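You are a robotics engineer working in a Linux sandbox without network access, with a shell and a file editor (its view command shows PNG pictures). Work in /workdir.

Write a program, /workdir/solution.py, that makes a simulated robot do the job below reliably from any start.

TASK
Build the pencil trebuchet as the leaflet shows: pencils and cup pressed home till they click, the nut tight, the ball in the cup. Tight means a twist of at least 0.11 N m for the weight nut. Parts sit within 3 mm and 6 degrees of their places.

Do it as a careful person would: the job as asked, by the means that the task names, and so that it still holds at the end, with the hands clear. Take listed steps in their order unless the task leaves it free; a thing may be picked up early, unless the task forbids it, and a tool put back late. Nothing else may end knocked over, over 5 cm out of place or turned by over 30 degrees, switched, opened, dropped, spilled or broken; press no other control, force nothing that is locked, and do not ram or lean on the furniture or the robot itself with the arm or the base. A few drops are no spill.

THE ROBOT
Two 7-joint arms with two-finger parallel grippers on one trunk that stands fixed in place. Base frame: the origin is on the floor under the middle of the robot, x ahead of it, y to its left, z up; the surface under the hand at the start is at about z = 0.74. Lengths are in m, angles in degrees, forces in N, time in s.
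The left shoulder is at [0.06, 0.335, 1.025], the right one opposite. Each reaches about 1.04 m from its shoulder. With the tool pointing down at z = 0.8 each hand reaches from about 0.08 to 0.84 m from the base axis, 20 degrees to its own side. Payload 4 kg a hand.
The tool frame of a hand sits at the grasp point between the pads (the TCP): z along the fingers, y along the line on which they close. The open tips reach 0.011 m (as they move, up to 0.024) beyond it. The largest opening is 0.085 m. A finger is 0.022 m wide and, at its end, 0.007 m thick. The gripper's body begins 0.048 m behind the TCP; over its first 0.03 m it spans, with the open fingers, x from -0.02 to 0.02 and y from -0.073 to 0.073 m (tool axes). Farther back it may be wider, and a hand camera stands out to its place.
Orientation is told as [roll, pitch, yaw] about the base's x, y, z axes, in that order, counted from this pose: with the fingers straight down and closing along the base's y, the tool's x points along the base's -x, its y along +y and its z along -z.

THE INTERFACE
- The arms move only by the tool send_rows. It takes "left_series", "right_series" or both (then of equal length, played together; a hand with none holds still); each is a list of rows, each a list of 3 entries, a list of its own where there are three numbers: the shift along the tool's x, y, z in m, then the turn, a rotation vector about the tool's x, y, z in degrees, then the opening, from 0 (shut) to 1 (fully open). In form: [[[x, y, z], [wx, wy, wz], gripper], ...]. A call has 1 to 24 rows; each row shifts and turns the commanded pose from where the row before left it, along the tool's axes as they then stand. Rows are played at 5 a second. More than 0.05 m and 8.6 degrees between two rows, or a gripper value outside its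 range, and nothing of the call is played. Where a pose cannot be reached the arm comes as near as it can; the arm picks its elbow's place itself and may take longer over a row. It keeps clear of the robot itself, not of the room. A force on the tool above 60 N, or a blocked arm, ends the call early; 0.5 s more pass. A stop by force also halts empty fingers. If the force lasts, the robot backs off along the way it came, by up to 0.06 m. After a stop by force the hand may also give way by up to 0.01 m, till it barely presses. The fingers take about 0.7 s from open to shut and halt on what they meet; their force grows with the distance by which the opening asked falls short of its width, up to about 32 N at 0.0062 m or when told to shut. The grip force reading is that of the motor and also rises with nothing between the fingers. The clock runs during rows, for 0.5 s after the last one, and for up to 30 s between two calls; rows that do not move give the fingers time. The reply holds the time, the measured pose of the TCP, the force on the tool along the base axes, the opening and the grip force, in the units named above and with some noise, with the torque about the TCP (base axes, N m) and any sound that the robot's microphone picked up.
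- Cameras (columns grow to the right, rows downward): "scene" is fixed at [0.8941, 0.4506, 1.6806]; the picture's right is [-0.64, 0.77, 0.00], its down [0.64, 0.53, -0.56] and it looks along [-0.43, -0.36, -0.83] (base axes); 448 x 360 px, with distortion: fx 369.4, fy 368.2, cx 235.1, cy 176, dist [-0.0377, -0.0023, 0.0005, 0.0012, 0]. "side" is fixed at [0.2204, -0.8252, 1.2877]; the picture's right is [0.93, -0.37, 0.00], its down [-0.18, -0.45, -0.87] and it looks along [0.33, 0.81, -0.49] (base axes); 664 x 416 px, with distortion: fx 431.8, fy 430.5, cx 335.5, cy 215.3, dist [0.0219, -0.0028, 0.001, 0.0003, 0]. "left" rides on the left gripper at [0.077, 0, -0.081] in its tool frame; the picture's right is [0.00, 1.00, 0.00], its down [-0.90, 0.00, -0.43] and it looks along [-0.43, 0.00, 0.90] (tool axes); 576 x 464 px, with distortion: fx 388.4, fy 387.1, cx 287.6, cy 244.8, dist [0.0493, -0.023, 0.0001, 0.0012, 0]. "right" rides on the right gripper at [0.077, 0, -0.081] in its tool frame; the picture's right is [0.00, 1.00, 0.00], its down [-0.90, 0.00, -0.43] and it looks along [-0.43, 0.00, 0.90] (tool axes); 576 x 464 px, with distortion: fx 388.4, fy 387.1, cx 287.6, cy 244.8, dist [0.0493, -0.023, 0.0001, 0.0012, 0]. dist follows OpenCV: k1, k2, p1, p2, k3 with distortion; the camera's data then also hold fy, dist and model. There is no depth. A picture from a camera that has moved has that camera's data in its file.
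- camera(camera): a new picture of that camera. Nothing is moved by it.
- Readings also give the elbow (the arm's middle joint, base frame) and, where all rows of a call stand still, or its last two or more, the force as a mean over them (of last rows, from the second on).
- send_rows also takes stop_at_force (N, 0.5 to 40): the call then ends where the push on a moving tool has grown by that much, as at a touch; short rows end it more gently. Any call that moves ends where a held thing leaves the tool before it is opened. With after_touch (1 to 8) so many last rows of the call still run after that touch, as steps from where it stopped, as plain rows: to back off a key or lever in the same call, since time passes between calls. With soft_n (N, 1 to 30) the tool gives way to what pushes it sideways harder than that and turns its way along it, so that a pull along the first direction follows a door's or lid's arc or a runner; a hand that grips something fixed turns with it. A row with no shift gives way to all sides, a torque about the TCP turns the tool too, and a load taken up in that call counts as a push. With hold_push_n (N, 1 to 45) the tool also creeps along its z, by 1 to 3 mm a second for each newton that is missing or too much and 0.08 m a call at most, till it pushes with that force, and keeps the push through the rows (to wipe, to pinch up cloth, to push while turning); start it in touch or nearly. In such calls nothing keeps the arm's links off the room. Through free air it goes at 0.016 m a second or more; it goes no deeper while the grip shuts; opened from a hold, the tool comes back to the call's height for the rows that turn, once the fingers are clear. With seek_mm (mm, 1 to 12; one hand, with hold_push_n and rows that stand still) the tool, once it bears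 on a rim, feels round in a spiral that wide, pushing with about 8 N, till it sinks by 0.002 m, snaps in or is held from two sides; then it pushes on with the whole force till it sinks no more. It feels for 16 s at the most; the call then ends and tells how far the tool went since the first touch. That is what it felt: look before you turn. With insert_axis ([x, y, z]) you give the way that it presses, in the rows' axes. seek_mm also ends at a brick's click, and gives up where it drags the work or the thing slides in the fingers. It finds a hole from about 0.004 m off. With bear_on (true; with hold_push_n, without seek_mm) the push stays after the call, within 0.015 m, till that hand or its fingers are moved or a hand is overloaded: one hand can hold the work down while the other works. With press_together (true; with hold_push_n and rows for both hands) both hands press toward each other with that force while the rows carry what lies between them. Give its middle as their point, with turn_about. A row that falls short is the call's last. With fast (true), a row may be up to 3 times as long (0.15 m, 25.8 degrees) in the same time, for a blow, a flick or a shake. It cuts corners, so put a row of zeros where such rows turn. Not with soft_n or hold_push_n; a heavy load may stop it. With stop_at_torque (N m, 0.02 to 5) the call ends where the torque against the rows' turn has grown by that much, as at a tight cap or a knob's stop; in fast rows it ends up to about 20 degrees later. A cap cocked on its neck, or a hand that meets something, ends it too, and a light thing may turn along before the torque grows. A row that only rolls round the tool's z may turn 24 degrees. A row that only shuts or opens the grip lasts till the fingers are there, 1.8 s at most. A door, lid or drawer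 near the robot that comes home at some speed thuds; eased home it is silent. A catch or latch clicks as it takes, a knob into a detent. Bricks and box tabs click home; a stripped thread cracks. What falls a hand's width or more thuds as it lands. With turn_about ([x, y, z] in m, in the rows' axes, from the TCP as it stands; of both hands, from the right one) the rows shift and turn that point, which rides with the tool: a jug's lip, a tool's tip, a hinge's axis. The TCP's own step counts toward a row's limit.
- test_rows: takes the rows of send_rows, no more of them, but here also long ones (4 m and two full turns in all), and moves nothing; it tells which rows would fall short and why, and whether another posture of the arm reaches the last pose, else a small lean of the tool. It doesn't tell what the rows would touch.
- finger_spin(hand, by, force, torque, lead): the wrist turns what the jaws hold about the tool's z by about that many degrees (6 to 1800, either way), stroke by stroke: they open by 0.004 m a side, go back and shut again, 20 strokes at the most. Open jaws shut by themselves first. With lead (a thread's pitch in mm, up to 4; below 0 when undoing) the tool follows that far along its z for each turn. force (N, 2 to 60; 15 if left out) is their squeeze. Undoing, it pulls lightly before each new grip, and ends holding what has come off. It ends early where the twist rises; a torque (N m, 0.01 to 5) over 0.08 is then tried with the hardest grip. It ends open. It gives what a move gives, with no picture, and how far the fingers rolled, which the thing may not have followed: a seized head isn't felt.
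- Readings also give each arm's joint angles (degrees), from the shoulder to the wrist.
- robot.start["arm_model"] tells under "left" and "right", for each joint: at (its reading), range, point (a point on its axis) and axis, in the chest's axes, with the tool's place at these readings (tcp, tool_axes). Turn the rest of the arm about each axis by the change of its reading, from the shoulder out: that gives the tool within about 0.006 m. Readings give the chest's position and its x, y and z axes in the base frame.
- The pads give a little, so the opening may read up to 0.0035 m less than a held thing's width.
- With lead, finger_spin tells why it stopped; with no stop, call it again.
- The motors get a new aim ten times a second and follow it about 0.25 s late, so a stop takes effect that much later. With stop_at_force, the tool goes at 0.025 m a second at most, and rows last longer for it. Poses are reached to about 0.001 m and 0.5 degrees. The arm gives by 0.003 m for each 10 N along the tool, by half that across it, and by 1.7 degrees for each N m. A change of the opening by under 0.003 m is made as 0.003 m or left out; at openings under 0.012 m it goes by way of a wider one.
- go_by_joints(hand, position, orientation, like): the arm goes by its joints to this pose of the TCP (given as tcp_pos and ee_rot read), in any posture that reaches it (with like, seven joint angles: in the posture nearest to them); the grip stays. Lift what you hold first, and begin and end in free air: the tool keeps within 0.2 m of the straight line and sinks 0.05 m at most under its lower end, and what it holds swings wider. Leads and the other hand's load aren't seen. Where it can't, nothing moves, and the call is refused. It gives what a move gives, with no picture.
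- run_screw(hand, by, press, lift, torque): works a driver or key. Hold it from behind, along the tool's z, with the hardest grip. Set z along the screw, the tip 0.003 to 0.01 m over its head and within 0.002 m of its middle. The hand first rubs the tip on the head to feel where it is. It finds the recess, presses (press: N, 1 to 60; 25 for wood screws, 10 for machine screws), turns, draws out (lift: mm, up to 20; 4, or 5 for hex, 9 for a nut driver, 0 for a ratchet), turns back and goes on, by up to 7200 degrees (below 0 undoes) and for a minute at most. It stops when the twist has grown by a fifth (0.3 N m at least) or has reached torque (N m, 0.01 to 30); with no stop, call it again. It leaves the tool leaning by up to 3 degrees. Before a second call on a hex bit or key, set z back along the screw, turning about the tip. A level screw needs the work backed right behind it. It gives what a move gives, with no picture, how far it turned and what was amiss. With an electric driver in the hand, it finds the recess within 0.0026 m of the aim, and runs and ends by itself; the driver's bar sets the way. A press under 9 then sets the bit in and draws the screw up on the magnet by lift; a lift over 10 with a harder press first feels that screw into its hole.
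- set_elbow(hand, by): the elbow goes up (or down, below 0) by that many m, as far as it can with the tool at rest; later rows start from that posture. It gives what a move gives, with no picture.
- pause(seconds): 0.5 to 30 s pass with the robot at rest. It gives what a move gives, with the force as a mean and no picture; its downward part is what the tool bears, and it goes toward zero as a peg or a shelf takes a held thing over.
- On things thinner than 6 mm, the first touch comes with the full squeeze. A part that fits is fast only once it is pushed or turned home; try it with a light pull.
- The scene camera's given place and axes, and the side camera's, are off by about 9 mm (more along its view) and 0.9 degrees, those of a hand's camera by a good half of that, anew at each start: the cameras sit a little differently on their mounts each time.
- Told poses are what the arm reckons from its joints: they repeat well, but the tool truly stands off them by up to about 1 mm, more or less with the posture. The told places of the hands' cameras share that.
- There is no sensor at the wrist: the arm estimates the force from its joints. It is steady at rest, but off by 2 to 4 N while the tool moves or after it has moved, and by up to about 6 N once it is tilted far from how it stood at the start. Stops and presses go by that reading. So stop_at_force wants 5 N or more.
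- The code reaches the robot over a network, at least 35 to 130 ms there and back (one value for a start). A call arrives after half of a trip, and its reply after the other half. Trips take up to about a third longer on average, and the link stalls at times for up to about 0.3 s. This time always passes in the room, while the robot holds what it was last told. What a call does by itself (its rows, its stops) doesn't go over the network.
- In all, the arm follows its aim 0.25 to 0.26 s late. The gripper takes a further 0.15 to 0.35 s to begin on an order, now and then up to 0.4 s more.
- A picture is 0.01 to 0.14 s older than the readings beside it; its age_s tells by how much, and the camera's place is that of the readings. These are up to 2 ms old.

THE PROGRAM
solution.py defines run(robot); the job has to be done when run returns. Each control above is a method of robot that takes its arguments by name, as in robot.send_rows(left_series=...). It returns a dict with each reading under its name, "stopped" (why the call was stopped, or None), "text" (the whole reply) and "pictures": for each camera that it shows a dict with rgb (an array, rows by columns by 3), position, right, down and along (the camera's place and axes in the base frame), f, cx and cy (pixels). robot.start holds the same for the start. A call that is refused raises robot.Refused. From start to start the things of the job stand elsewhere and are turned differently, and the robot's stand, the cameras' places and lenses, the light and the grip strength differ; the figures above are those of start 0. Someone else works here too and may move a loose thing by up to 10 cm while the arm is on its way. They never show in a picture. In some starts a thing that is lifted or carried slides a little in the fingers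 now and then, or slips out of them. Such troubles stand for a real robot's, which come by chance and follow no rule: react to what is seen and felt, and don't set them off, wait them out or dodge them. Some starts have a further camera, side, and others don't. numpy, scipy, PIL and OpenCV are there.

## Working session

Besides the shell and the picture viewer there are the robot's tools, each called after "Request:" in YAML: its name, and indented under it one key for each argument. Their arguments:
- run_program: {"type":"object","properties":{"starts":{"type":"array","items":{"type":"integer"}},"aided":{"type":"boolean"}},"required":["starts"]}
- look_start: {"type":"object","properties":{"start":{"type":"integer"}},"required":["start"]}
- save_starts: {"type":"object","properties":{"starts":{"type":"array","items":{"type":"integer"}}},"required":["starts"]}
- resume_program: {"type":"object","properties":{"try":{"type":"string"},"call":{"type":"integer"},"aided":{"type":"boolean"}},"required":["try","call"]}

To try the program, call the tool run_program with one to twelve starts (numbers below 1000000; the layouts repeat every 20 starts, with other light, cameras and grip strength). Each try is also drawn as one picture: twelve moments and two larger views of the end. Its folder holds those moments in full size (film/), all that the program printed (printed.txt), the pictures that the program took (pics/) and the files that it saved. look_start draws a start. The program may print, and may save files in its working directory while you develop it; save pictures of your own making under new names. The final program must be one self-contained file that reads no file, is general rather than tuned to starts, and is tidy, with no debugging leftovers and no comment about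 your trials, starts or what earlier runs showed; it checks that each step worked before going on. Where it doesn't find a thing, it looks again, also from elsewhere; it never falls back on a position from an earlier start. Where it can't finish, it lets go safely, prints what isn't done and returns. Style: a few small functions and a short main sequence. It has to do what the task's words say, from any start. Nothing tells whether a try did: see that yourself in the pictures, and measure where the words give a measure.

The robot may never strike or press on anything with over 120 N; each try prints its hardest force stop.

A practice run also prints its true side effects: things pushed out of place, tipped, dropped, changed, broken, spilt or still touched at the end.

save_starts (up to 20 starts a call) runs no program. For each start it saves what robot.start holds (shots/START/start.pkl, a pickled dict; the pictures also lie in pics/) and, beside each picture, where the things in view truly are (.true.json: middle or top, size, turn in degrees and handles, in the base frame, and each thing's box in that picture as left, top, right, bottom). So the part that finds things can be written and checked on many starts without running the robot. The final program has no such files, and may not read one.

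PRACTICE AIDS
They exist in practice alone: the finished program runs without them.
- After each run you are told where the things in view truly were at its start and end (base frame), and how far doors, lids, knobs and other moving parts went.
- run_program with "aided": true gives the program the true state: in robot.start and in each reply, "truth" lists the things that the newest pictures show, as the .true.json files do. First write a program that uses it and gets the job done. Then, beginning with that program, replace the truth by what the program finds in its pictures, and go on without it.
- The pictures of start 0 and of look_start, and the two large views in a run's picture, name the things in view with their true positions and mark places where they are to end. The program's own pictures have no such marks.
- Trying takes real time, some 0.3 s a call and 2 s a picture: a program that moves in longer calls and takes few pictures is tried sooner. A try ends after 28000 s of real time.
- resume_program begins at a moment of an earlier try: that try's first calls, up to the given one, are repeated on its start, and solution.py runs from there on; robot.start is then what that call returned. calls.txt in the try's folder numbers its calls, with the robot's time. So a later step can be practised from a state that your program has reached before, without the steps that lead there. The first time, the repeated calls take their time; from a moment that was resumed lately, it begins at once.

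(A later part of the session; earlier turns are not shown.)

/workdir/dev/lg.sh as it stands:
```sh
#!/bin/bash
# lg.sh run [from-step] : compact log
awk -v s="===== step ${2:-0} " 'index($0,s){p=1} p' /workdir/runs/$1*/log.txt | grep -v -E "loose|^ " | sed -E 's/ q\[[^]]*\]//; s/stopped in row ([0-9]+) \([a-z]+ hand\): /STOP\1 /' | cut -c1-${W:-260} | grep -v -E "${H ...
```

Request:
run_program:
  starts: [30003,30104,30205,30306,30407,30508,30609,30710,30811,30912,31016,31118]

```text
start 30003: the program ran to its end; ended at 1708 s after 999 calls; force stops 0; side effects: none; picture: runs/054_start30003/film.png
truly, at the start (base frame, m): trebuchet base middle [0.565, -0.028, 0.751], turned -90.0 degrees; pencil grip middle [0.534, 0.344, 0.766], turned 19.0 degrees; pencil grip middle [0.698, 0.305, 0.748], turned -92.0 degrees; pencil grip middle [0.42, 0.403, 0.757], turned -165.0 degrees; pencil grip middle [0.418, 0.136, 0.766], turned -5.0 degrees; cross brace middle [0.516, 0.264, 0.762], turned 3.0 degrees; bearing block middle [0.796, 0.284, 0.759], turned -123.0 degrees; cross brace middle [0.461, 0.261, 0.762], turned 3.0 degrees; bearing block middle [0.437, 0.068, 0.759], turned -165.0 degrees; red prop middle [0.66, -0.373, 0.835], turned -90.0 degrees; throwing arm middle [0.546, -0.243, 0.79], turned 0.0 degrees; steel weight middle [0.741, -0.345, 0.744], turned 180.0 degrees; steel weight middle [0.425, -0.055, 0.744], turned -177.0 degrees; steel weight middle [0.587, -0.294, 0.753], turned -179.0 degrees; cork ball middle [0.792, -0.43, 0.751], turned -144.0 degrees; green pencil middle [0.64, 0.319, 0.838], turned -87.0 degrees
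truly, at the end (base frame, m): trebuchet base middle [0.565, -0.028, 0.751], turned -90.0 degrees; pencil grip middle [0.523, -0.004, 0.779], turned -9.0 degrees; pencil grip middle [0.607, -0.052, 0.779], turned 135.0 degrees; pencil grip middle [0.524, -0.052, 0.779], turned 169.0 degrees; pencil grip middle [0.608, -0.004, 0.779], turned -6.0 degrees; cross brace middle [0.566, -0.004, 0.801], turned 90.0 degrees; bearing block middle [0.524, -0.028, 0.923], turned -90.0 degrees; cross brace middle [0.565, -0.051, 0.801], turned 90.0 degrees; bearing block middle [0.607, -0.027, 0.923], turned -90.0 degrees; red prop middle [0.566, -0.098, 0.841], turned -62.0 degrees; throwing arm middle [0.565, 0.007, 0.955], turned -90.0 degrees; steel weight middle [0.565, -0.097, 0.946], turned -159.0 degrees; steel weight middle [0.565, -0.097, 0.964], turned 166.0 degrees; steel weight middle [0.565, -0.097, 0.955], turned -154.0 degrees; cork ball middle [0.564, 0.122, 0.955], turned -113.0 degrees; green pencil middle [0.607, -0.052, 0.834], turned -120.0 degrees
The trebuchet is built.
step 21 calls 999 t 1708.5 cpu 219

start 30104: the program ran to its end; ended at 1756 s after 1009 calls; force stops 0; side effects: none; picture: runs/054_start30104/film.png
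truly, at the start (base frame, m): trebuchet base middle [0.415, 0.072, 0.751], turned -90.0 degrees; pencil grip middle [0.263, 0.361, 0.766], turned -115.0 degrees; pencil grip middle [0.247, 0.44, 0.766], turned 102.0 degrees; pencil grip middle [0.255, 0.055, 0.757], turned -110.0 degrees; pencil grip middle [0.652, 0.439, 0.757], turned 163.0 degrees; cross brace middle [0.37, 0.377, 0.762], turned 2.0 degrees; bearing block middle [0.235, 0.218, 0.766], turned 82.0 degrees; cross brace middle [0.315, 0.375, 0.762], turned 2.0 degrees; bearing block middle [0.31, 0.158, 0.759], turned -75.0 degrees; red prop middle [0.51, -0.273, 0.835], turned -90.0 degrees; throwing arm middle [0.396, -0.143, 0.79], turned 0.0 degrees; steel weight middle [0.482, -0.1, 0.753], turned 41.0 degrees; steel weight middle [0.444, -0.237, 0.753], turned 76.0 degrees; steel weight middle [0.39, -0.382, 0.744], turned -37.0 degrees; cork ball middle [0.217, -0.017, 0.751], turned -154.0 degrees; green pencil middle [0.494, 0.43, 0.838], turned -88.0 degrees
truly, at the end (base frame, m): trebuchet base middle [0.415, 0.072, 0.751], turned -90.0 degrees; pencil grip middle [0.457, 0.048, 0.779], turned 169.0 degrees; pencil grip middle [0.372, 0.048, 0.779], turned 57.0 degrees; pencil grip middle [0.373, 0.096, 0.779], turned -131.0 degrees; pencil grip middle [0.457, 0.096, 0.779], turned 99.0 degrees; cross brace middle [0.414, 0.048, 0.801], turned 90.0 degrees; bearing block middle [0.373, 0.072, 0.923], turned 90.0 degrees; cross brace middle [0.414, 0.096, 0.801], turned 90.0 degrees; bearing block middle [0.457, 0.073, 0.923], turned -89.0 degrees; red prop middle [0.415, 0.003, 0.841], turned -60.0 degrees; throwing arm middle [0.415, 0.107, 0.955], turned -90.0 degrees; steel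 weight middle [0.416, 0.003, 0.946], turned 46.0 degrees; steel weight middle [0.415, 0.002, 0.955], turned 100.0 degrees; steel weight middle [0.416, 0.002, 0.964], turned 15.0 degrees; cork ball middle [0.416, 0.222, 0.955], turned -105.0 degrees; green pencil middle [0.457, 0.048, 0.834], turned -135.0 degrees
The trebuchet is built.
step 21 calls 1009 t 1755.7 cpu 206

start 30205: the program ran to its end; ended at 1759 s after 999 calls; force stops 0; side effects: none; picture: runs/054_start30205/film.png
truly, at the start (base frame, m): trebuchet base middle [0.419, 0.064, 0.751], turned -92.0 degrees; pencil grip middle [0.59, 0.306, 0.757], turned 148.0 degrees; pencil grip middle [0.495, 0.219, 0.757], turned 152.0 degrees; pencil grip middle [0.262, 0.179, 0.757], turned -9.0 degrees; pencil grip middle [0.556, 0.031, 0.757], turned -131.0 degrees; cross brace middle [0.388, 0.378, 0.762], turned 0.0 degrees; bearing block middle [0.292, 0.107, 0.759], turned -106.0 degrees; cross brace middle [0.333, 0.378, 0.762], turned 0.0 degrees; bearing block middle [0.281, -0.042, 0.759], turned 8.0 degrees; red prop middle [0.51, -0.273, 0.835], turned -90.0 degrees; throwing arm middle [0.396, -0.143, 0.79], turned 0.0 degrees; steel weight middle [0.309, -0.104, 0.753], turned -13.0 degrees; steel weight middle [0.662, -0.226, 0.744], turned 93.0 degrees; steel weight middle [0.488, -0.221, 0.753], turned -31.0 degrees; cork ball middle [0.403, -0.403, 0.751], turned -169.0 degrees; green pencil middle [0.515, 0.426, 0.838], turned -90.0 degrees
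truly, at the end (base frame, m): trebuchet base middle [0.419, 0.064, 0.751], turned -92.0 degrees; pencil grip middle [0.377, 0.042, 0.779], turned 70.0 degrees; pencil grip middle [0.461, 0.038, 0.779], turned 13.0 degrees; pencil grip middle [0.462, 0.087, 0.779], turned -126.0 degrees; cross brace middle [0.418, 0.04, 0.801], turned 88.0 degrees; bearing block middle [0.377, 0.066, 0.923], turned -92.0 degrees; cross brace middle [0.42, 0.088, 0.801], turned 87.0 degrees; bearing block middle [0.461, 0.063, 0.923], turned 88.0 degrees; red prop middle [0.417, -0.006, 0.841], turned -63.0 degrees; throwing arm middle [0.42, 0.099, 0.955], turned -92.0 degrees; steel weight middle [0.417, -0.005, 0.955], turned 10.0 degrees; steel weight middle [0.417, -0.005, 0.946], turned 127.0 degrees; steel weight middle [0.417, -0.005, 0.964], turned -7.0 degrees; cork ball middle [0.426, 0.214, 0.955], turned -80.0 degrees; green pencil middle [0.46, 0.039, 0.834], turned -137.0 degrees; green pencil middle [0.376, 0.042, 0.834], turned -137.0 degrees
While trying to fit the cup: the cup is not where it was.
The trebuchet is built.
step 21 calls 999 t 1758.6 cpu 204

start 30306: the program ran to its end; ended at 1665 s after 955 calls; force stops 0; side effects: none; picture: runs/054_start30306/film.png
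truly, at the start (base frame, m): trebuchet base middle [0.572, 0.071, 0.751], turned -84.0 degrees; pencil grip middle [0.426, 0.371, 0.766], turned 61.0 degrees; pencil grip middle [0.723, 0.395, 0.757], turned 112.0 degrees; pencil grip middle [0.58, 0.488, 0.748], turned -14.0 degrees; pencil grip middle [0.444, 0.003, 0.757], turned -48.0 degrees; cross brace middle [0.524, 0.384, 0.762], turned -1.0 degrees; bearing block middle [0.421, 0.06, 0.759], turned 2.0 degrees; cross brace middle [0.469, 0.385, 0.762], turned -1.0 degrees; bearing block middle [0.456, 0.157, 0.759], turned 85.0 degrees; red prop middle [0.66, -0.273, 0.835], turned -90.0 degrees; throwing arm middle [0.546, -0.143, 0.79], turned 0.0 degrees; steel weight middle [0.519, -0.112, 0.753], turned 109.0 degrees; steel weight middle [0.8, -0.268, 0.744], turned 80.0 degrees; steel weight middle [0.59, -0.296, 0.753], turned 25.0 degrees; cork ball middle [0.368, -0.155, 0.751], turned -123.0 degrees; green pencil middle [0.651, 0.431, 0.838], turned -91.0 degrees
truly, at the end (base frame, m): trebuchet base middle [0.572, 0.071, 0.751], turned -84.0 degrees; pencil grip middle [0.611, 0.099, 0.779], turned 59.0 degrees; pencil grip middle [0.533, 0.043, 0.779], turned 86.0 degrees; pencil grip middle [0.617, 0.051, 0.779], turned 49.0 degrees; pencil grip middle [0.528, 0.09, 0.779], turned -70.0 degrees; cross brace middle [0.57, 0.094, 0.801], turned 96.0 degrees; bearing block middle [0.53, 0.066, 0.923], turned -84.0 degrees; cross brace middle [0.574, 0.047, 0.801], turned 96.0 degrees; bearing block middle [0.614, 0.075, 0.923], turned 96.0 degrees; red prop middle [0.58, 0.001, 0.841], turned -70.0 degrees; throwing arm middle [0.569, 0.105, 0.956], turned -84.0 degrees; steel weight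 middle [0.581, 0.001, 0.955], turned 115.0 degrees; steel weight middle [0.581, 0.001, 0.964], turned 110.0 degrees; steel weight middle [0.581, 0.001, 0.946], turned 58.0 degrees; cork ball middle [0.555, 0.218, 0.955], turned -73.0 degrees; green pencil middle [0.617, 0.051, 0.834], turned -129.0 degrees
The trebuchet is built.
step 21 calls 955 t 1665.0 cpu 194

start 30407: the program ran to its end; ended at 1708 s after 993 calls; force stops 0; side effects: none; picture: runs/054_start30407/film.png
truly, at the start (base frame, m): trebuchet base middle [0.565, 0.022, 0.751], turned -90.0 degrees; pencil grip middle [0.723, 0.118, 0.757], turned -47.0 degrees; pencil grip middle [0.679, 0.079, 0.757], turned -142.0 degrees; pencil grip middle [0.629, 0.34, 0.766], turned -153.0 degrees; pencil grip middle [0.692, 0.234, 0.766], turned 13.0 degrees; cross brace middle [0.538, 0.328, 0.762], turned 0.0 degrees; bearing block middle [0.408, 0.283, 0.768], turned 119.0 degrees; cross brace middle [0.483, 0.328, 0.762], turned 0.0 degrees; bearing block middle [0.527, 0.459, 0.759], turned -55.0 degrees; red prop middle [0.66, -0.323, 0.835], turned -90.0 degrees; throwing arm middle [0.546, -0.193, 0.79], turned 0.0 degrees; steel weight middle [0.702, -0.022, 0.744], turned 65.0 degrees; steel weight middle [0.406, -0.443, 0.744], turned -133.0 degrees; steel weight middle [0.405, -0.018, 0.744], turned -78.0 degrees; cork ball middle [0.586, -0.33, 0.76], turned -130.0 degrees; green pencil middle [0.665, 0.376, 0.838], turned -90.0 degrees
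truly, at the end (base frame, m): trebuchet base middle [0.565, 0.022, 0.751], turned -90.0 degrees; pencil grip middle [0.523, -0.002, 0.779], turned -40.0 degrees; pencil grip middle [0.607, 0.046, 0.779], turned -134.0 degrees; pencil grip middle [0.523, 0.046, 0.779], turned 126.0 degrees; pencil grip middle [0.607, -0.001, 0.779], turned -52.0 degrees; cross brace middle [0.565, 0.046, 0.801], turned 90.0 degrees; bearing block middle [0.523, 0.022, 0.923], turned 90.0 degrees; cross brace middle [0.565, -0.002, 0.801], turned 90.0 degrees; bearing block middle [0.607, 0.022, 0.923], turned -90.0 degrees; red prop middle [0.566, -0.048, 0.841], turned -62.0 degrees; throwing arm middle [0.566, 0.056, 0.956], turned -90.0 degrees; steel weight middle [0.566, -0.048, 0.964], turned 82.0 degrees; steel weight middle [0.566, -0.048, 0.955], turned -97.0 degrees; steel weight middle [0.566, -0.048, 0.946], turned -89.0 degrees; cork ball middle [0.568, 0.172, 0.956], turned -22.0 degrees; green pencil middle [0.607, -0.002, 0.834], turned -120.0 degrees
While trying to fit the weight: the fingers missed the weight.
While trying to fit the cup: a part slipped in the fingers.
The trebuchet is built.
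step 21 calls 993 t 1708.2 cpu 195

start 30508: the program ran to its end; ended at 1653 s after 942 calls; force stops 0; side effects: none; picture: runs/054_start30508/film.png
truly, at the start (base frame, m): trebuchet base middle [0.515, -0.021, 0.751], turned -87.0 degrees; pencil grip middle [0.545, 0.292, 0.766], turned 14.0 degrees; pencil grip middle [0.41, 0.101, 0.757], turned -106.0 degrees; pencil grip middle [0.641, -0.098, 0.757], turned -149.0 degrees; pencil grip middle [0.396, -0.079, 0.757], turned -51.0 degrees; cross brace middle [0.488, 0.278, 0.762], turned 0.0 degrees; bearing block middle [0.778, 0.213, 0.759], turned 3.0 degrees; cross brace middle [0.433, 0.278, 0.762], turned 0.0 degrees; bearing block middle [0.349, 0.058, 0.759], turned -87.0 degrees; red prop middle [0.61, -0.373, 0.835], turned -90.0 degrees; throwing arm middle [0.496, -0.243, 0.79], turned 0.0 degrees; steel weight middle [0.681, -0.17, 0.744], turned -91.0 degrees; steel weight middle [0.655, -0.239, 0.752], turned -120.0 degrees; steel weight middle [0.763, -0.318, 0.744], turned 33.0 degrees; cork ball middle [0.388, -0.141, 0.751], turned 124.0 degrees; green pencil middle [0.615, 0.326, 0.838], turned -90.0 degrees
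truly, at the end (base frame, m): trebuchet base middle [0.515, -0.021, 0.751], turned -87.0 degrees; pencil grip middle [0.474, -0.048, 0.779], turned 15.0 degrees; pencil grip middle [0.559, -0.043, 0.779], turned -87.0 degrees; pencil grip middle [0.472, 0.0, 0.779], turned -131.0 degrees; pencil grip middle [0.556, 0.005, 0.779], turned -32.0 degrees; cross brace middle [0.517, -0.045, 0.801], turned 93.0 degrees; bearing block middle [0.473, -0.024, 0.923], turned 94.0 degrees; cross brace middle [0.514, 0.003, 0.801], turned 93.0 degrees; bearing block middle [0.557, -0.019, 0.923], turned -86.0 degrees; red prop middle [0.519, -0.091, 0.841], turned -60.0 degrees; throwing arm middle [0.513, 0.013, 0.955], turned -86.0 degrees; steel weight middle [0.521, -0.091, 0.946], turned -81.0 degrees; steel weight middle [0.521, -0.09, 0.955], turned -100.0 degrees; steel weight middle [0.521, -0.09, 0.964], turned 58.0 degrees; cork ball middle [0.506, 0.13, 0.955], turned 159.0 degrees; green pencil middle [0.558, -0.043, 0.834], turned -132.0 degrees
The trebuchet is built.
step 21 calls 942 t 1653.2 cpu 192

start 30609: the program ran to its end; ended at 1707 s after 964 calls; force stops 0; side effects: none; picture: runs/054_start30609/film.png
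truly, at the start (base frame, m): trebuchet base middle [0.42, -0.067, 0.751], turned -89.0 degrees; pencil grip middle [0.274, 0.193, 0.766], turned 147.0 degrees; pencil grip middle [0.58, 0.206, 0.757], turned -85.0 degrees; pencil grip middle [0.558, 0.058, 0.757], turned 117.0 degrees; pencil grip middle [0.355, 0.354, 0.757], turned 4.0 degrees; cross brace middle [0.388, 0.228, 0.762], turned 0.0 degrees; bearing block middle [0.528, 0.337, 0.759], turned -174.0 degrees; cross brace middle [0.333, 0.228, 0.762], turned 0.0 degrees; bearing block middle [0.254, -0.151, 0.759], turned 99.0 degrees; red prop middle [0.5, -0.418, 0.835], turned -93.0 degrees; throwing arm middle [0.393, -0.282, 0.79], turned -3.0 degrees; steel weight middle [0.57, -0.129, 0.744], turned 8.0 degrees; steel weight middle [0.304, -0.284, 0.753], turned 87.0 degrees; steel weight middle [0.52, -0.534, 0.744], turned 16.0 degrees; cork ball middle [0.445, -0.372, 0.76], turned 7.0 degrees; green pencil middle [0.515, 0.276, 0.838], turned -90.0 degrees
truly, at the end (base frame, m): trebuchet base middle [0.42, -0.067, 0.751], turned -89.0 degrees; pencil grip middle [0.463, -0.09, 0.779], turned 81.0 degrees; pencil grip middle [0.462, -0.042, 0.779], turned -103.0 degrees; pencil grip middle [0.377, -0.044, 0.779], turned 85.0 degrees; pencil grip middle [0.378, -0.092, 0.779], turned -36.0 degrees; cross brace middle [0.421, -0.091, 0.801], turned 90.0 degrees; bearing block middle [0.462, -0.066, 0.923], turned 92.0 degrees; cross brace middle [0.42, -0.043, 0.801], turned 91.0 degrees; bearing block middle [0.377, -0.068, 0.923], turned 91.0 degrees; red prop middle [0.422, -0.137, 0.841], turned -61.0 degrees; throwing arm middle [0.42, -0.032, 0.955], turned -88.0 degrees; steel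 weight middle [0.422, -0.136, 0.946], turned -5.0 degrees; steel weight middle [0.422, -0.136, 0.964], turned 103.0 degrees; steel weight middle [0.422, -0.136, 0.955], turned 62.0 degrees; cork ball middle [0.416, 0.082, 0.955], turned 54.0 degrees; green pencil middle [0.462, -0.09, 0.834], turned -134.0 degrees
While trying to fit the weight: the fingers missed the weight.
The trebuchet is built.
step 21 calls 964 t 1707.0 cpu 190

start 30710: the program ran to its end; ended at 2592 s after 1171 calls; force stops 0; side effects: none; picture: runs/054_start30710/film.png
truly, at the start (base frame, m): trebuchet base middle [0.565, 0.122, 0.751], turned -90.0 degrees; pencil grip middle [0.484, 0.55, 0.757], turned 131.0 degrees; pencil grip middle [0.512, 0.306, 0.766], turned 127.0 degrees; pencil grip middle [0.657, 0.586, 0.757], turned -137.0 degrees; pencil grip middle [0.729, 0.528, 0.757], turned -165.0 degrees; cross brace middle [0.538, 0.428, 0.762], turned 0.0 degrees; bearing block middle [0.59, 0.261, 0.76], turned 1.0 degrees; cross brace middle [0.483, 0.428, 0.762], turned 0.0 degrees; bearing block middle [0.39, 0.102, 0.759], turned 129.0 degrees; red prop middle [0.652, -0.229, 0.835], turned -92.0 degrees; throwing arm middle [0.543, -0.095, 0.79], turned -2.0 degrees; steel weight middle [0.51, -0.145, 0.753], turned 101.0 degrees; steel weight middle [0.684, -0.119, 0.753], turned 87.0 degrees; steel weight middle [0.795, -0.258, 0.744], turned -140.0 degrees; cork ball middle [0.737, -0.243, 0.751], turned -137.0 degrees; green pencil middle [0.665, 0.476, 0.838], turned -90.0 degrees
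truly, at the end (base frame, m): trebuchet base middle [0.565, 0.123, 0.751], turned -90.0 degrees; pencil grip middle [0.607, 0.147, 0.779], turned 49.0 degrees; pencil grip middle [0.523, 0.147, 0.779], turned 88.0 degrees; pencil grip middle [0.523, 0.099, 0.779], turned 176.0 degrees; pencil grip middle [0.608, 0.099, 0.779], turned 149.0 degrees; cross brace middle [0.565, 0.146, 0.801], turned 90.0 degrees; bearing block middle [0.607, 0.123, 0.923], turned -91.0 degrees; cross brace middle [0.565, 0.099, 0.801], turned 90.0 degrees; bearing block middle [0.524, 0.123, 0.923], turned 90.0 degrees; red prop middle [0.466, 0.031, 0.763], turned -83.0 degrees; throwing arm middle [0.563, 0.152, 0.968], turned -124.0 degrees; steel weight middle [0.52, 0.039, 0.772], turned 152.0 degrees; steel weight middle [0.53, 0.013, 0.766], turned -158.0 degrees; steel weight middle [0.553, -0.01, 0.756], turned 126.0 degrees; cork ball middle [0.737, -0.243, 0.751], turned -137.0 degrees; green pencil middle [0.607, 0.099, 0.834], turned -120.0 degrees
While trying to fit the arm: a part slipped in the fingers.
While trying to fit the nut: the nut did not get tight.
While trying to fit the nut: the fingers missed the nut.
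While trying to fit the nut: the nut cannot be reached.
While trying to fit the nut: the nut cannot be reached.
While trying to fit the nut: the nut cannot be reached.
While trying to fit the nut: the nut cannot be reached.
While trying to fit the nut: the nut cannot be reached.
While trying to fit the nut: the nut cannot be reached.
While trying to fit the nut: the nut cannot be reached.
While trying to fit the nut: the nut cannot be reached.
While trying to fit the nut: the nut cannot be reached.
While trying to fit the nut: the nut cannot be reached.
Not done: fit the nut, fit the cup, fit the ball, centre the arm.
step 21 calls 1171 t 2591.8 cpu 1401

start 30811: the program ran to its end; ended at 1740 s after 959 calls; force stops 0; side effects: none; picture: runs/054_start30811/film.png
truly, at the start (base frame, m): trebuchet base middle [0.53, -0.007, 0.751], turned -89.0 degrees; pencil grip middle [0.59, 0.148, 0.766], turned -9.0 degrees; pencil grip middle [0.403, 0.007, 0.757], turned 6.0 degrees; pencil grip middle [0.675, 0.169, 0.748], turned -99.0 degrees; pencil grip middle [0.644, 0.244, 0.766], turned 22.0 degrees; cross brace middle [0.488, 0.278, 0.762], turned 0.0 degrees; bearing block middle [0.397, 0.061, 0.759], turned -4.0 degrees; cross brace middle [0.433, 0.278, 0.762], turned 0.0 degrees; bearing block middle [0.377, -0.091, 0.759], turned 120.0 degrees; red prop middle [0.598, -0.382, 0.835], turned -90.0 degrees; throwing arm middle [0.484, -0.252, 0.79], turned 0.0 degrees; steel weight middle [0.434, -0.213, 0.753], turned 44.0 degrees; steel weight middle [0.745, -0.428, 0.744], turned 54.0 degrees; steel weight middle [0.369, -0.245, 0.753], turned 27.0 degrees; cork ball middle [0.483, -0.471, 0.751], turned 142.0 degrees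; green pencil middle [0.615, 0.326, 0.838], turned -90.0 degrees
truly, at the end (base frame, m): trebuchet base middle [0.53, -0.007, 0.751], turned -89.0 degrees; pencil grip middle [0.489, -0.032, 0.779], turned 6.0 degrees; pencil grip middle [0.488, 0.017, 0.779], turned -5.0 degrees; pencil grip middle [0.573, -0.03, 0.779], turned 88.0 degrees; pencil grip middle [0.572, 0.018, 0.779], turned -22.0 degrees; cross brace middle [0.531, -0.031, 0.801], turned 92.0 degrees; bearing block middle [0.489, -0.008, 0.923], turned -88.0 degrees; cross brace middle [0.53, 0.017, 0.801], turned 91.0 degrees; bearing block middle [0.572, -0.005, 0.923], turned 92.0 degrees; red prop middle [0.533, -0.076, 0.841], turned -60.0 degrees; throwing arm middle [0.529, 0.028, 0.955], turned -88.0 degrees; steel weight middle [0.532, -0.076, 0.946], turned 61.0 degrees; steel weight middle [0.533, -0.076, 0.964], turned 93.0 degrees; steel weight middle [0.533, -0.076, 0.955], turned 47.0 degrees; cork ball middle [0.524, 0.145, 0.955], turned 84.0 degrees; green pencil middle [0.573, -0.03, 0.834], turned -118.0 degrees
The trebuchet is built.
step 21 calls 959 t 1739.8 cpu 194

start 30912: the program ran to its end; ended at 1915 s after 1101 calls; force stops 0; side effects: none; picture: runs/054_start30912/film.png
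truly, at the start (base frame, m): trebuchet base middle [0.501, -0.065, 0.751], turned -85.0 degrees; pencil grip middle [0.583, 0.235, 0.766], turned 178.0 degrees; pencil grip middle [0.339, 0.055, 0.757], turned -145.0 degrees; pencil grip middle [0.468, 0.339, 0.757], turned 58.0 degrees; pencil grip middle [0.785, 0.167, 0.757], turned -166.0 degrees; cross brace middle [0.488, 0.228, 0.762], turned 0.0 degrees; bearing block middle [0.532, 0.374, 0.759], turned 124.0 degrees; cross brace middle [0.433, 0.228, 0.762], turned 0.0 degrees; bearing block middle [0.345, -0.021, 0.759], turned 112.0 degrees; red prop middle [0.615, -0.423, 0.835], turned -92.0 degrees; throwing arm middle [0.505, -0.29, 0.79], turned -2.0 degrees; steel weight middle [0.654, -0.3, 0.753], turned 179.0 degrees; steel weight middle [0.627, -0.237, 0.751], turned 139.0 degrees; steel weight middle [0.347, -0.107, 0.744], turned 65.0 degrees; cork ball middle [0.32, -0.464, 0.751], turned -57.0 degrees; green pencil middle [0.615, 0.276, 0.838], turned -90.0 degrees
truly, at the end (base frame, m): trebuchet base middle [0.501, -0.065, 0.751], turned -85.0 degrees; pencil grip middle [0.458, -0.045, 0.779], turned 151.0 degrees; pencil grip middle [0.541, -0.038, 0.779], turned -132.0 degrees; pencil grip middle [0.462, -0.093, 0.779], turned 0.0 degrees; pencil grip middle [0.545, -0.086, 0.779], turned 142.0 degrees; cross brace middle [0.504, -0.089, 0.801], turned 95.0 degrees; bearing block middle [0.459, -0.069, 0.923], turned 95.0 degrees; cross brace middle [0.499, -0.041, 0.801], turned 96.0 degrees; bearing block middle [0.543, -0.061, 0.923], turned 96.0 degrees; red prop middle [0.508, -0.134, 0.841], turned -51.0 degrees; throwing arm middle [0.498, -0.03, 0.955], turned -84.0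 degrees; steel weight middle [0.509, -0.134, 0.946], turned -155.0 degrees; steel weight middle [0.508, -0.134, 0.955], turned 132.0 degrees; steel weight middle [0.508, -0.134, 0.964], turned 60.0 degrees; cork ball middle [0.486, 0.081, 0.955], turned 143.0 degrees; green pencil middle [0.545, -0.085, 0.834], turned -130.0 degrees
While trying to fit the prop: a part slipped in the fingers.
While trying to fit the weight: the fingers missed the weight.
While trying to fit the nut: a part slipped in the fingers.
The trebuchet is built.
step 21 calls 1101 t 1914.9 cpu 254

start 31016: the program ran to its end; ended at 1970 s after 1123 calls; force stops 0; side effects: none; picture: runs/054_start31016/film.png
truly, at the start (base frame, m): trebuchet base middle [0.533, 0.075, 0.751], turned -94.0 degrees; pencil grip middle [0.521, 0.22, 0.755], turned -112.0 degrees; pencil grip middle [0.701, 0.438, 0.757], turned -57.0 degrees; pencil grip middle [0.413, 0.179, 0.757], turned -160.0 degrees; pencil grip middle [0.334, 0.338, 0.757], turned 71.0 degrees; cross brace middle [0.488, 0.378, 0.762], turned 0.0 degrees; bearing block middle [0.677, 0.273, 0.759], turned -97.0 degrees; cross brace middle [0.433, 0.378, 0.762], turned 0.0 degrees; bearing block middle [0.663, 0.196, 0.759], turned 154.0 degrees; red prop middle [0.61, -0.273, 0.835], turned -90.0 degrees; throwing arm middle [0.496, -0.143, 0.79], turned 0.0 degrees; steel weight middle [0.369, 0.055, 0.744], turned -72.0 degrees; steel weight middle [0.331, -0.097, 0.744], turned 14.0 degrees; steel weight middle [0.456, -0.186, 0.753], turned 85.0 degrees; cork ball middle [0.384, -0.237, 0.76], turned -38.0 degrees; green pencil middle [0.615, 0.426, 0.838], turned -90.0 degrees
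truly, at the end (base frame, m): trebuchet base middle [0.534, 0.075, 0.751], turned -94.0 degrees; pencil grip middle [0.574, 0.048, 0.779], turned -127.0 degrees; pencil grip middle [0.577, 0.096, 0.779], turned -98.0 degrees; pencil grip middle [0.493, 0.102, 0.779], turned 179.0 degrees; pencil grip middle [0.49, 0.054, 0.779], turned -11.0 degrees; cross brace middle [0.532, 0.051, 0.801], turned 87.0 degrees; bearing block middle [0.575, 0.073, 0.923], turned -93.0 degrees; cross brace middle [0.536, 0.099, 0.801], turned 86.0 degrees; bearing block middle [0.491, 0.078, 0.923], turned 86.0 degrees; red prop middle [0.529, 0.005, 0.841], turned -65.0 degrees; throwing arm middle [0.535, 0.109, 0.955], turned -93.0 degrees; steel weight middle [0.529, 0.006, 0.946], turned -70.0 degrees; steel weight middle [0.529, 0.006, 0.955], turned 33.0 degrees; steel weight middle [0.529, 0.006, 0.964], turned 105.0 degrees; cork ball middle [0.54, 0.224, 0.955], turned -38.0 degrees; green pencil middle [0.574, 0.048, 0.834], turned -124.0 degrees
While trying to fit the brace: a part slipped in the fingers.
While trying to fit the ball: a part slipped in the fingers.
The trebuchet is built.
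step 21 calls 1123 t 1970.0 cpu 218

start 31118: the program ran to its end; ended at 1713 s after 956 calls; force stops 0; side effects: none; picture: runs/054_start31118/film.png
truly, at the start (base frame, m): trebuchet base middle [0.522, -0.011, 0.751], turned -89.0 degrees; pencil grip middle [0.528, 0.343, 0.766], turned -179.0 degrees; pencil grip middle [0.425, 0.005, 0.757], turned 170.0 degrees; pencil grip middle [0.623, -0.011, 0.757], turned -9.0 degrees; pencil grip middle [0.352, 0.239, 0.766], turned 154.0 degrees; cross brace middle [0.488, 0.278, 0.762], turned 0.0 degrees; bearing block middle [0.641, 0.422, 0.759], turned 166.0 degrees; cross brace middle [0.433, 0.278, 0.762], turned 0.0 degrees; bearing block middle [0.378, 0.357, 0.768], turned 127.0 degrees; red prop middle [0.618, -0.36, 0.835], turned -85.0 degrees; throwing arm middle [0.494, -0.24, 0.79], turned 5.0 degrees; steel weight middle [0.674, -0.387, 0.749], turned 96.0 degrees; steel weight middle [0.489, -0.413, 0.753], turned 96.0 degrees; steel weight middle [0.632, -0.168, 0.75], turned -67.0 degrees; cork ball middle [0.343, -0.473, 0.751], turned -118.0 degrees; green pencil middle [0.615, 0.326, 0.838], turned -90.0 degrees
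truly, at the end (base frame, m): trebuchet base middle [0.522, -0.012, 0.751], turned -89.0 degrees; pencil grip middle [0.48, 0.012, 0.779], turned 100.0 degrees; pencil grip middle [0.481, -0.037, 0.779], turned -177.0 degrees; pencil grip middle [0.564, -0.035, 0.779], turned -39.0 degrees; pencil grip middle [0.564, 0.013, 0.779], turned 161.0 degrees; cross brace middle [0.522, -0.035, 0.801], turned 90.0 degrees; bearing block middle [0.564, -0.01, 0.923], turned 92.0 degrees; cross brace middle [0.522, 0.013, 0.801], turned 91.0 degrees; bearing block middle [0.48, -0.013, 0.923], turned 92.0 degrees; red prop middle [0.524, -0.081, 0.841], turned -60.0 degrees; throwing arm middle [0.521, 0.023, 0.955], turned -88.0 degrees; steel weight middle [0.525, -0.081, 0.946], turned 124.0 degrees; steel weight middle [0.525, -0.081, 0.964], turned -177.0 degrees; steel weight middle [0.525, -0.081, 0.955], turned -76.0 degrees; cork ball middle [0.518, 0.136, 0.955], turned 144.0 degrees; green pencil middle [0.565, -0.035, 0.834], turned -119.0 degrees
The trebuchet is built.
step 21 calls 956 t 1713.2 cpu 194
```

```bash
cd /workdir/dev; W=190 ./lg.sh 054_start30710 13 | grep -v -E "set_|\] test" | awk '/step 17/{p=1} p||/TROUBLE|follow|locate.*arm/' | sed -E 's/hand=(.)[a-z]+ by=540 force=15 orque=0.15 lead=0.8/\1/' | head -62
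```

```text
[605] locate 0605_l arm 1 merit 0.81 at [543.2 -94.8 790.4] d [0.7 -0.1 0. ] rot [-0. 0. 0.1] 
[614] TROUBLE a part slipped in the fingers
[615] TROUBLE a part slipped in the fingers
[616] TROUBLE a part slipped in the fingers
[617] TROUBLE a part slipped in the fingers
[618] TROUBLE a part slipped in the fingers
[619] TROUBLE a part slipped in the fingers
[731] locate 0731_r arm 1 merit 0.51 at [571.1 -154.8 793.6] d [0.3 0.3 0. ] rot [0. 0. 0.2] 
[743] follow 0743_r arm 1 merit 0.63 at [568.8 154.5 990.7] d [0.2 -0.3 0.5] rot [0.4 -0.5 -0.2] 
[754] locate 0754_r arm 1 merit 0.45 at [564.9 155.5 956.1] d [-0.1 0.1 -0.6] rot [0. -0.1 -0.2] 
[783] follow 0783_r weight 1 merit 0.68 at [565.3 50.2 1011.9] d [-0. -0. -0.1] rot [-0.7 -0. 0. ] 
[783] locate 0783_r arm 1 merit 0.54 at [565. 155.9 956. ] d [0.2 0.4 -0. ] rot [0. 0. -0.1] 
[794] locate 0794_r arm 1 merit 0.52 at [563.4 155.6 956. ] d [-1.6 -0.3 -0.1] rot [0. -0. -0.3] 
[824] follow 0824_r weight 1 merit 0.67 at [562.7 51.2 1012.3] d [0. -0. -0.1] rot [-0.6 -0.3 0. ] 
[824] locate 0824_r arm 1 merit 0.75 at [562.8 155.7 956. ] d [-0.6 0.1 -0. ] rot [0. 0. 0.3] 
[835] locate 0835_r arm 1 merit 0.59 at [562.7 155.6 955.9] d [-0.2 -0.2 -0. ] rot [-0. -0. -0.] 
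[867] follow 0867_r weight 1 merit 0.73 at [561.5 51.3 1013.6] d [0. -0.1 0.2] rot [0.9 -0.5 0. ] 
[867] locate 0867_r arm 1 merit 0.73 at [562.9 155.4 956. ] d [0.2 -0.1 0. ] rot [-0. -0. -0.2] 
[875] locate 0875_r arm 1 merit 0.56 at [562.5 155.1 956. ] d [-0.3 -0.3 0. ] rot [-0. -0. -0.1] 
[875] ===== step 17 fit the nut cpu 1244
[891] examine nut True [465.2 -268.9 751.6] z-axis [-3.5 -79. 61.3] 
[895] locate 0895_r nut 1 merit 0.67 at [465.1 -269.3 751.7] d [-0.1 -0.4 0.1] rot [0. -0. -0.3] 
[900] send r9 force=8 [464.8 -287.5 767.7] r[0.1 -37.1 86.8] F[-3.1 -2.5 4.3] w34.0 g0.1 | 
[906] follow 0906_r nut 1 merit 0.66 at [561.2 50.8 1015.6] d [0.1 0. 0.1] rot [-0. 0. -0.] 
[906] locate 0906_r arm 1 merit 0.76 at [562.4 155. 956. ] d [-0.1 -0.1 0. ] rot [-0. -0. -0.3] 
[911] send r8 force=6 [558.5 50.9 1002.6] r[-0.1 15.2 -166.8] F[-1.1 -1.5 2.8] w24.8 g28.8 | 
[912] send r5 force=6 [558.2 51. 1000.3] r[-0.1 15.4 -166.8] F[-1.8 -2.1 6.3] w24.8 g28.8 | 
[918] fing r [559.4 52.1 997.4] r[0. -0.3 -167.2] F[-1.3 -0.3 1.9] w38.1 g0.0 | fingers rolled: 540.0 / strokes: 5
[923] fing r [559.2 52.1 1000. ] r[-0.1 -0.2 -167.7] F[-1.7 -2.3 1.9] w38.1 g0.1 | fingers rolled: 540.0 / strokes: 5
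[928] fing r [560.4 53.3 999.8] r[0.4 -0.5 -168.4] F[-2.2 -2.5 1.4] w38.1 g0.0 | fingers rolled: 540.0 / strokes: 5
[933] fing r [558.9 52.9 999.3] r[-0.3 -0.3 -168.5] F[-1.7 -0.1 2.1] w38.1 g0.0 | fingers rolled: 540.0 / strokes: 5
[937] fing r [561.1 53.6 1000.1] r[-0.7 0.5 -168.5] F[-1.3 -2.1 2.9] w38.1 g0.0 | fingers rolled: 540.0 / strokes: 5
[942] fing r [559.4 50.2 997.7] r[0. -0.4 -128.7] F[-3. -0.5 3.1] w0.0 g23.9 | heard: thud, thud / fingers rolled: 500.0 / strokes: 4 / stopped: 
[947] fing r [560.5 51.2 997.4] r[-0.1 0.1 -128.7] F[-0.3 -1.2 3.4] w0.0 g23.6 | fingers rolled: 0.0 / strokes: 0 / stopped: the jaws are shut, a
[952] fing r [560.5 50.7 996.5] r[-0.1 0. -128.7] F[-2. -2.5 1.4] w0.0 g23.6 | fingers rolled: 0.0 / strokes: 0 / stopped: the jaws are shut, and
[956] fing r [560.2 51.3 997.8] r[0.3 0.1 -128.7] F[-2. 0.3 2.5] w0.0 g23.1 | fingers rolled: 0.0 / strokes: 0 / stopped: the jaws are shut, and 
[961] fing r [560.7 50.8 998. ] r[-0.2 -0.1 -128.7] F[-1.5 0. 3.3] w0.0 g23.7 | fingers rolled: 0.0 / strokes: 0 / stopped: the jaws are shut, an
[966] fing r [560.8 51.5 997.9] r[0.3 0. -128.7] F[-2.6 -1.1 2.4] w0.0 g23.4 | fingers rolled: 0.0 / strokes: 0 / stopped: the jaws are shut, and
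[968] fing r [560.4 51.3 997.2] r[-0.2 -0.2 -128.7] F[-3. -0.5 2.7] w0.0 g23.5 | fingers rolled: 0.0 / strokes: 0 / stopped: the jaws are shut, a
[973] fing r [560.3 51.4 997.1] r[0.3 0. -128.7] F[-0.8 0.2 3. ] w0.0 g22.9 | fingers rolled: 0.0 / strokes: 0 / stopped: the jaws are shut, and 
[975] fing r [560.3 51. 997.2] r[-0.3 0. -128.7] F[-1.9 -1.1 2.1] w0.0 g23.2 | fingers rolled: 0.0 / strokes: 0 / stopped: the jaws are shut, and
[975] TROUBLE the nut did not get tight
[991] examine at place nut False
[1008] examine nut True [523.8 -26. 746.9] z-axis [-0.2 0.2 -100. ] 
[1013] locate 1013_r nut 1 merit 0.61 at [523.9 -26.1 746.9] d [0. -0.1 -0. ] rot [-0. -0. 0.] 
[1018] send r9 force=8 [524.1 -40.1 768. ] r[0.2 45.4 -89.1] F[-3.7 -5.6 4.8] w34.0 g0.0 | 
[1030] TROUBLE the fingers missed the nut
[1049] examine nut True [524.5 -14.8 746.7] z-axis [2. 1.3 -100. ] 
[1049] TROUBLE the nut cannot be reached
[1061] examine nut True [524.6 -14.9 746.3] z-axis [-1. 0.1 -100. ] 
[1061] TROUBLE the nut cannot be reached
[1076] examine nut True [524.6 -14.9 746.7] z-axis [-1.5 2.3 -100. ] 
[1076] TROUBLE the nut cannot be reached
[1088] examine nut True [524.5 -14.9 746.5] z-axis [-1.4 1.2 -100. ] 
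[1088] TROUBLE the nut cannot be reached
[1103] examine nut True [524.5 -14.9 746.9] z-axis [0.4 3.1 -100. ] 
[1103] TROUBLE the nut cannot be reached
[1116] examine nut True [524.5 -15. 746.6] z-axis [-1. 1.9 -100. ] 
[1116] TROUBLE the nut cannot be reached
[1130] examine nut True [524.3 -14.8 746.7] z-axis [0.6 0.7 -100. ] 
[1130] TROUBLE the nut cannot be reached
[1142] examine nut True [524.6 -14.9 746.7] z-axis [-0.4 1.3 -100. ] 
```

```bash
cd /workdir/dev; r=../runs/054_start30710; sed -n '/^\[743\] follow/,/^\[754\] =====/p;/^\[783\] follow/,/^\[794\] =====/p;/^\[906\] follow/,/^\[918\]/p' $r/log.txt | sed -E 's/ q\[[^]]*\]//' | cut -c1-125; grep -E "cpu|examine (arm|prop)" $r/log.txt | sed -n 13,24p; python3 - <<'E'
import cv2,numpy as np
r='../runs/054_start30710/'
ims=[cv2.resize(cv2.imread(r+f'o{t}_r.jpg'),None,fx=.6,fy=.6,interpolation=cv2.INTER_AREA) for t in ('0754','0783','0794','0906')]
cv2.imwrite('/tmp/m.png',np.vstack([np.hstack(ims[:2]),np.hstack(ims[2:])]))
E
```

```text
[743] follow 0743_r arm 1 merit 0.63 at [568.8 154.5 990.7] d [0.2 -0.3 0.5] rot [0.4 -0.5 -0.2] 
[743] locate 0743_r block 2 merit 0.70 at [565.1 121.6 922.9] d [0.2 -0.8 0.2] rot [0. 0. -0.2] 
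[744] send r5 [567.1 84. 966.1] r[-0.5 -1.1 -91.4] F[-2.3 0. 0.8] w18.1 g28.8 | 
[745] send r4 [565. 85.7 967. ] r[-0.5 -1. -91.4] F[-2. -0.7 0.9] w18.1 g29.1 | 
[746] send r4 [564.2 86.3 966.6] r[-0.5 -1. -91.4] F[-2. -2.3 1.7] w18.1 g28.4 | 
[747] send r4 [564.2 85.4 966.8] r[-0.5 -1. -91.4] F[-1.1 -1.2 1.2] w18.1 g28.9 | 
[748] send r5 force=6 [563.5 85.2 954.8] r[-0.5 -1. -91.2] F[-1. 0.1 2.9] w18.1 g29.2 | 
[749] send r5 force=6 [564.8 85. 954.7] r[-0.5 -1.1 -91.3] F[-1.1 -0.1 3.2] w18.1 g29.1 | stopped in row 5 (right hand): ; 
[750] send r1 [563.8 85.1 954.4] r[-0.5 -1.1 -91.3] F[-1.1 -0.4 2.3] w28.1 g0.1 | 
[751] send r1 [563.9 85.1 954.6] r[-0.5 -1.1 -91.3] F[-1. -0.6 2.4] w28.1 g0.1 | 
[752] send r4 [564.4 85.1 999. ] r[-0.5 -1.1 -91.3] F[-2.3 -0.3 0.6] w28.1 g0.1 | 
[754] locate 0754_r block 2 merit 0.69 at [564.8 121.5 923.1] d [-0.3 -0.1 0.2] rot [-0. -0. 0.] 
[754] locate 0754_r arm 1 merit 0.45 at [564.9 155.5 956.1] d [-0.1 0.1 -0.6] rot [0. -0.1 -0.2] 
[754] ===== step 14 fit the weight cpu 1228
[783] follow 0783_r weight 1 merit 0.68 at [565.3 50.2 1011.9] d [-0. -0. -0.1] rot [-0.7 -0. 0. ] 
[783] locate 0783_r arm 1 merit 0.54 at [565. 155.9 956. ] d [0.2 0.4 -0. ] rot [0. 0. -0.1] 
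[784] send r5 [566.2 50.2 1013.2] r[-0.4 0.7 -91.8] F[-1.8 0.3 1.3] w33.2 g28.8 | 
[785] send r4 [563.4 52.6 1013.7] r[-0.4 0.7 -91.8] F[-2. -0.9 2.7] w33.2 g29.6 | 
[786] send r4 [563.7 52.6 1013.6] r[-0.4 0.7 -91.8] F[-1. -0.9 2.1] w33.2 g29.2 | 
[787] send r4 [564.3 51.9 1014.1] r[-0.4 0.7 -91.8] F[-1.8 -1.1 0.6] w33.2 g29.0 | 
[788] send r13 force=6 [563.6 53. 969.8] r[-0.5 0.6 -91.8] F[-2.3 -1.4 2.5] w33.2 g28.5 | 
[789] send r5 force=6 [563.9 53. 966.9] r[-0.3 0.7 -91.8] F[-1.4 -1.4 6.6] w33.2 g29.0 | 
[790] send r1 [563.7 52.9 966.8] r[-0.5 0.6 -91.8] F[-0.9 -1. 1.9] w43.2 g0.1 | 
[791] send r1 [563.8 52.9 967.1] r[-0.4 0.6 -91.8] F[-0.9 -1.2 1.9] w43.2 g0.1 | 
[792] send r4 [563.9 52.4 1009. ] r[-0.4 0.6 -91.8] F[-1.2 -2. 0.3] w43.2 g0.1 | 
[794] locate 0794_r arm 1 merit 0.52 at [563.4 155.6 956. ] d [-1.6 -0.3 -0.1] rot [0. -0. -0.3] 
[794] locate 0794_r weight 1 merit 0.73 at [561.5 52.6 946.4] d [-0.4 0.8 0.1] rot [-0. -0. 0.] 
[794] ===== step 15 fit the weight cpu 1234
[906] follow 0906_r nut 1 merit 0.66 at [561.2 50.8 1015.6] d [0.1 0. 0.1] rot [-0. 0. -0.] 
[906] locate 0906_r arm 1 merit 0.76 at [562.4 155. 956. ] d [-0.1 -0.1 0. ] rot [-0. -0. -0.3] 
[907] send r5 [559.4 50.4 1019.6] r[-0.1 15.1 -166.8] F[-3.3 -1.3 1.6] w24.8 g29.0 | 
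[908] send r4 [558.6 51.4 1019.6] r[-0.1 15.2 -166.8] F[-2.6 -0.9 1.3] w24.8 g28.4 | 
[909] send r4 [560.1 51.1 1019.6] r[-0.1 15.2 -166.8] F[-1.8 -1.4 2.9] w24.8 g29.3 | 
[910] send r4 [558.5 50.7 1020.4] r[-0.1 15.2 -166.8] F[-2.4 -1.1 2.1] w24.8 g29.0 | 
[911] send r8 force=6 [558.5 50.9 1002.6] r[-0.1 15.2 -166.8] F[-1.1 -1.5 2.8] w24.8 g28.8 | 
[912] send r5 force=6 [558.2 51. 1000.3] r[-0.1 15.4 -166.8] F[-1.8 -2.1 6.3] w24.8 g28.8 | 
[913] send r1 [558.3 50.8 1000.4] r[-0.1 15.2 -166.8] F[-1.5 -1.6 1.9] w38.1 g0.1 | 
[914] send r5 [559.8 50.9 997.4] r[-0.1 -0.2 -167.1] F[-1.2 -0.9 2.9] w38.1 g0.1 | 
[915] send r4 [560.6 51.5 997.2] r[0. -0.2 -167.1] F[-1.5 -0.9 2.6] w38.1 g0.0 | 
[916] send r4 [560.3 50.8 998.2] r[-0.1 -0.2 -167.1] F[-2.2 -1.1 2.8] w38.1 g0.1 | 
[917] send r4 [560.1 51.4 997.5] r[0. -0.2 -167.1] F[-1.8 -0.7 1.8] w38.1 g0.0 | 
[918] fing hand=right by=540 force=15 orque=0.15 lead=0.8 [559.4 52.1 997.4] r[0. -0.3 -167.2] F[-1.3 -0.3 1.9] w38.1 g0.0 | 
[526] ===== step 11 fit the block cpu 126
[570] ===== step 12 fit the prop cpu 135
[598] ===== step 13 fit the arm cpu 140
[726] examine arm True [570.8 -155.1 793.5] z-axis [42.4 -22.9 87.6] 
[754] ===== step 14 fit the weight cpu 1228
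[794] ===== step 15 fit the weight cpu 1234
[835] ===== step 16 fit the weight cpu 1240
[875] ===== step 17 fit the nut cpu 1244
[1169] ===== step 21 clear the hands cpu 1401
```

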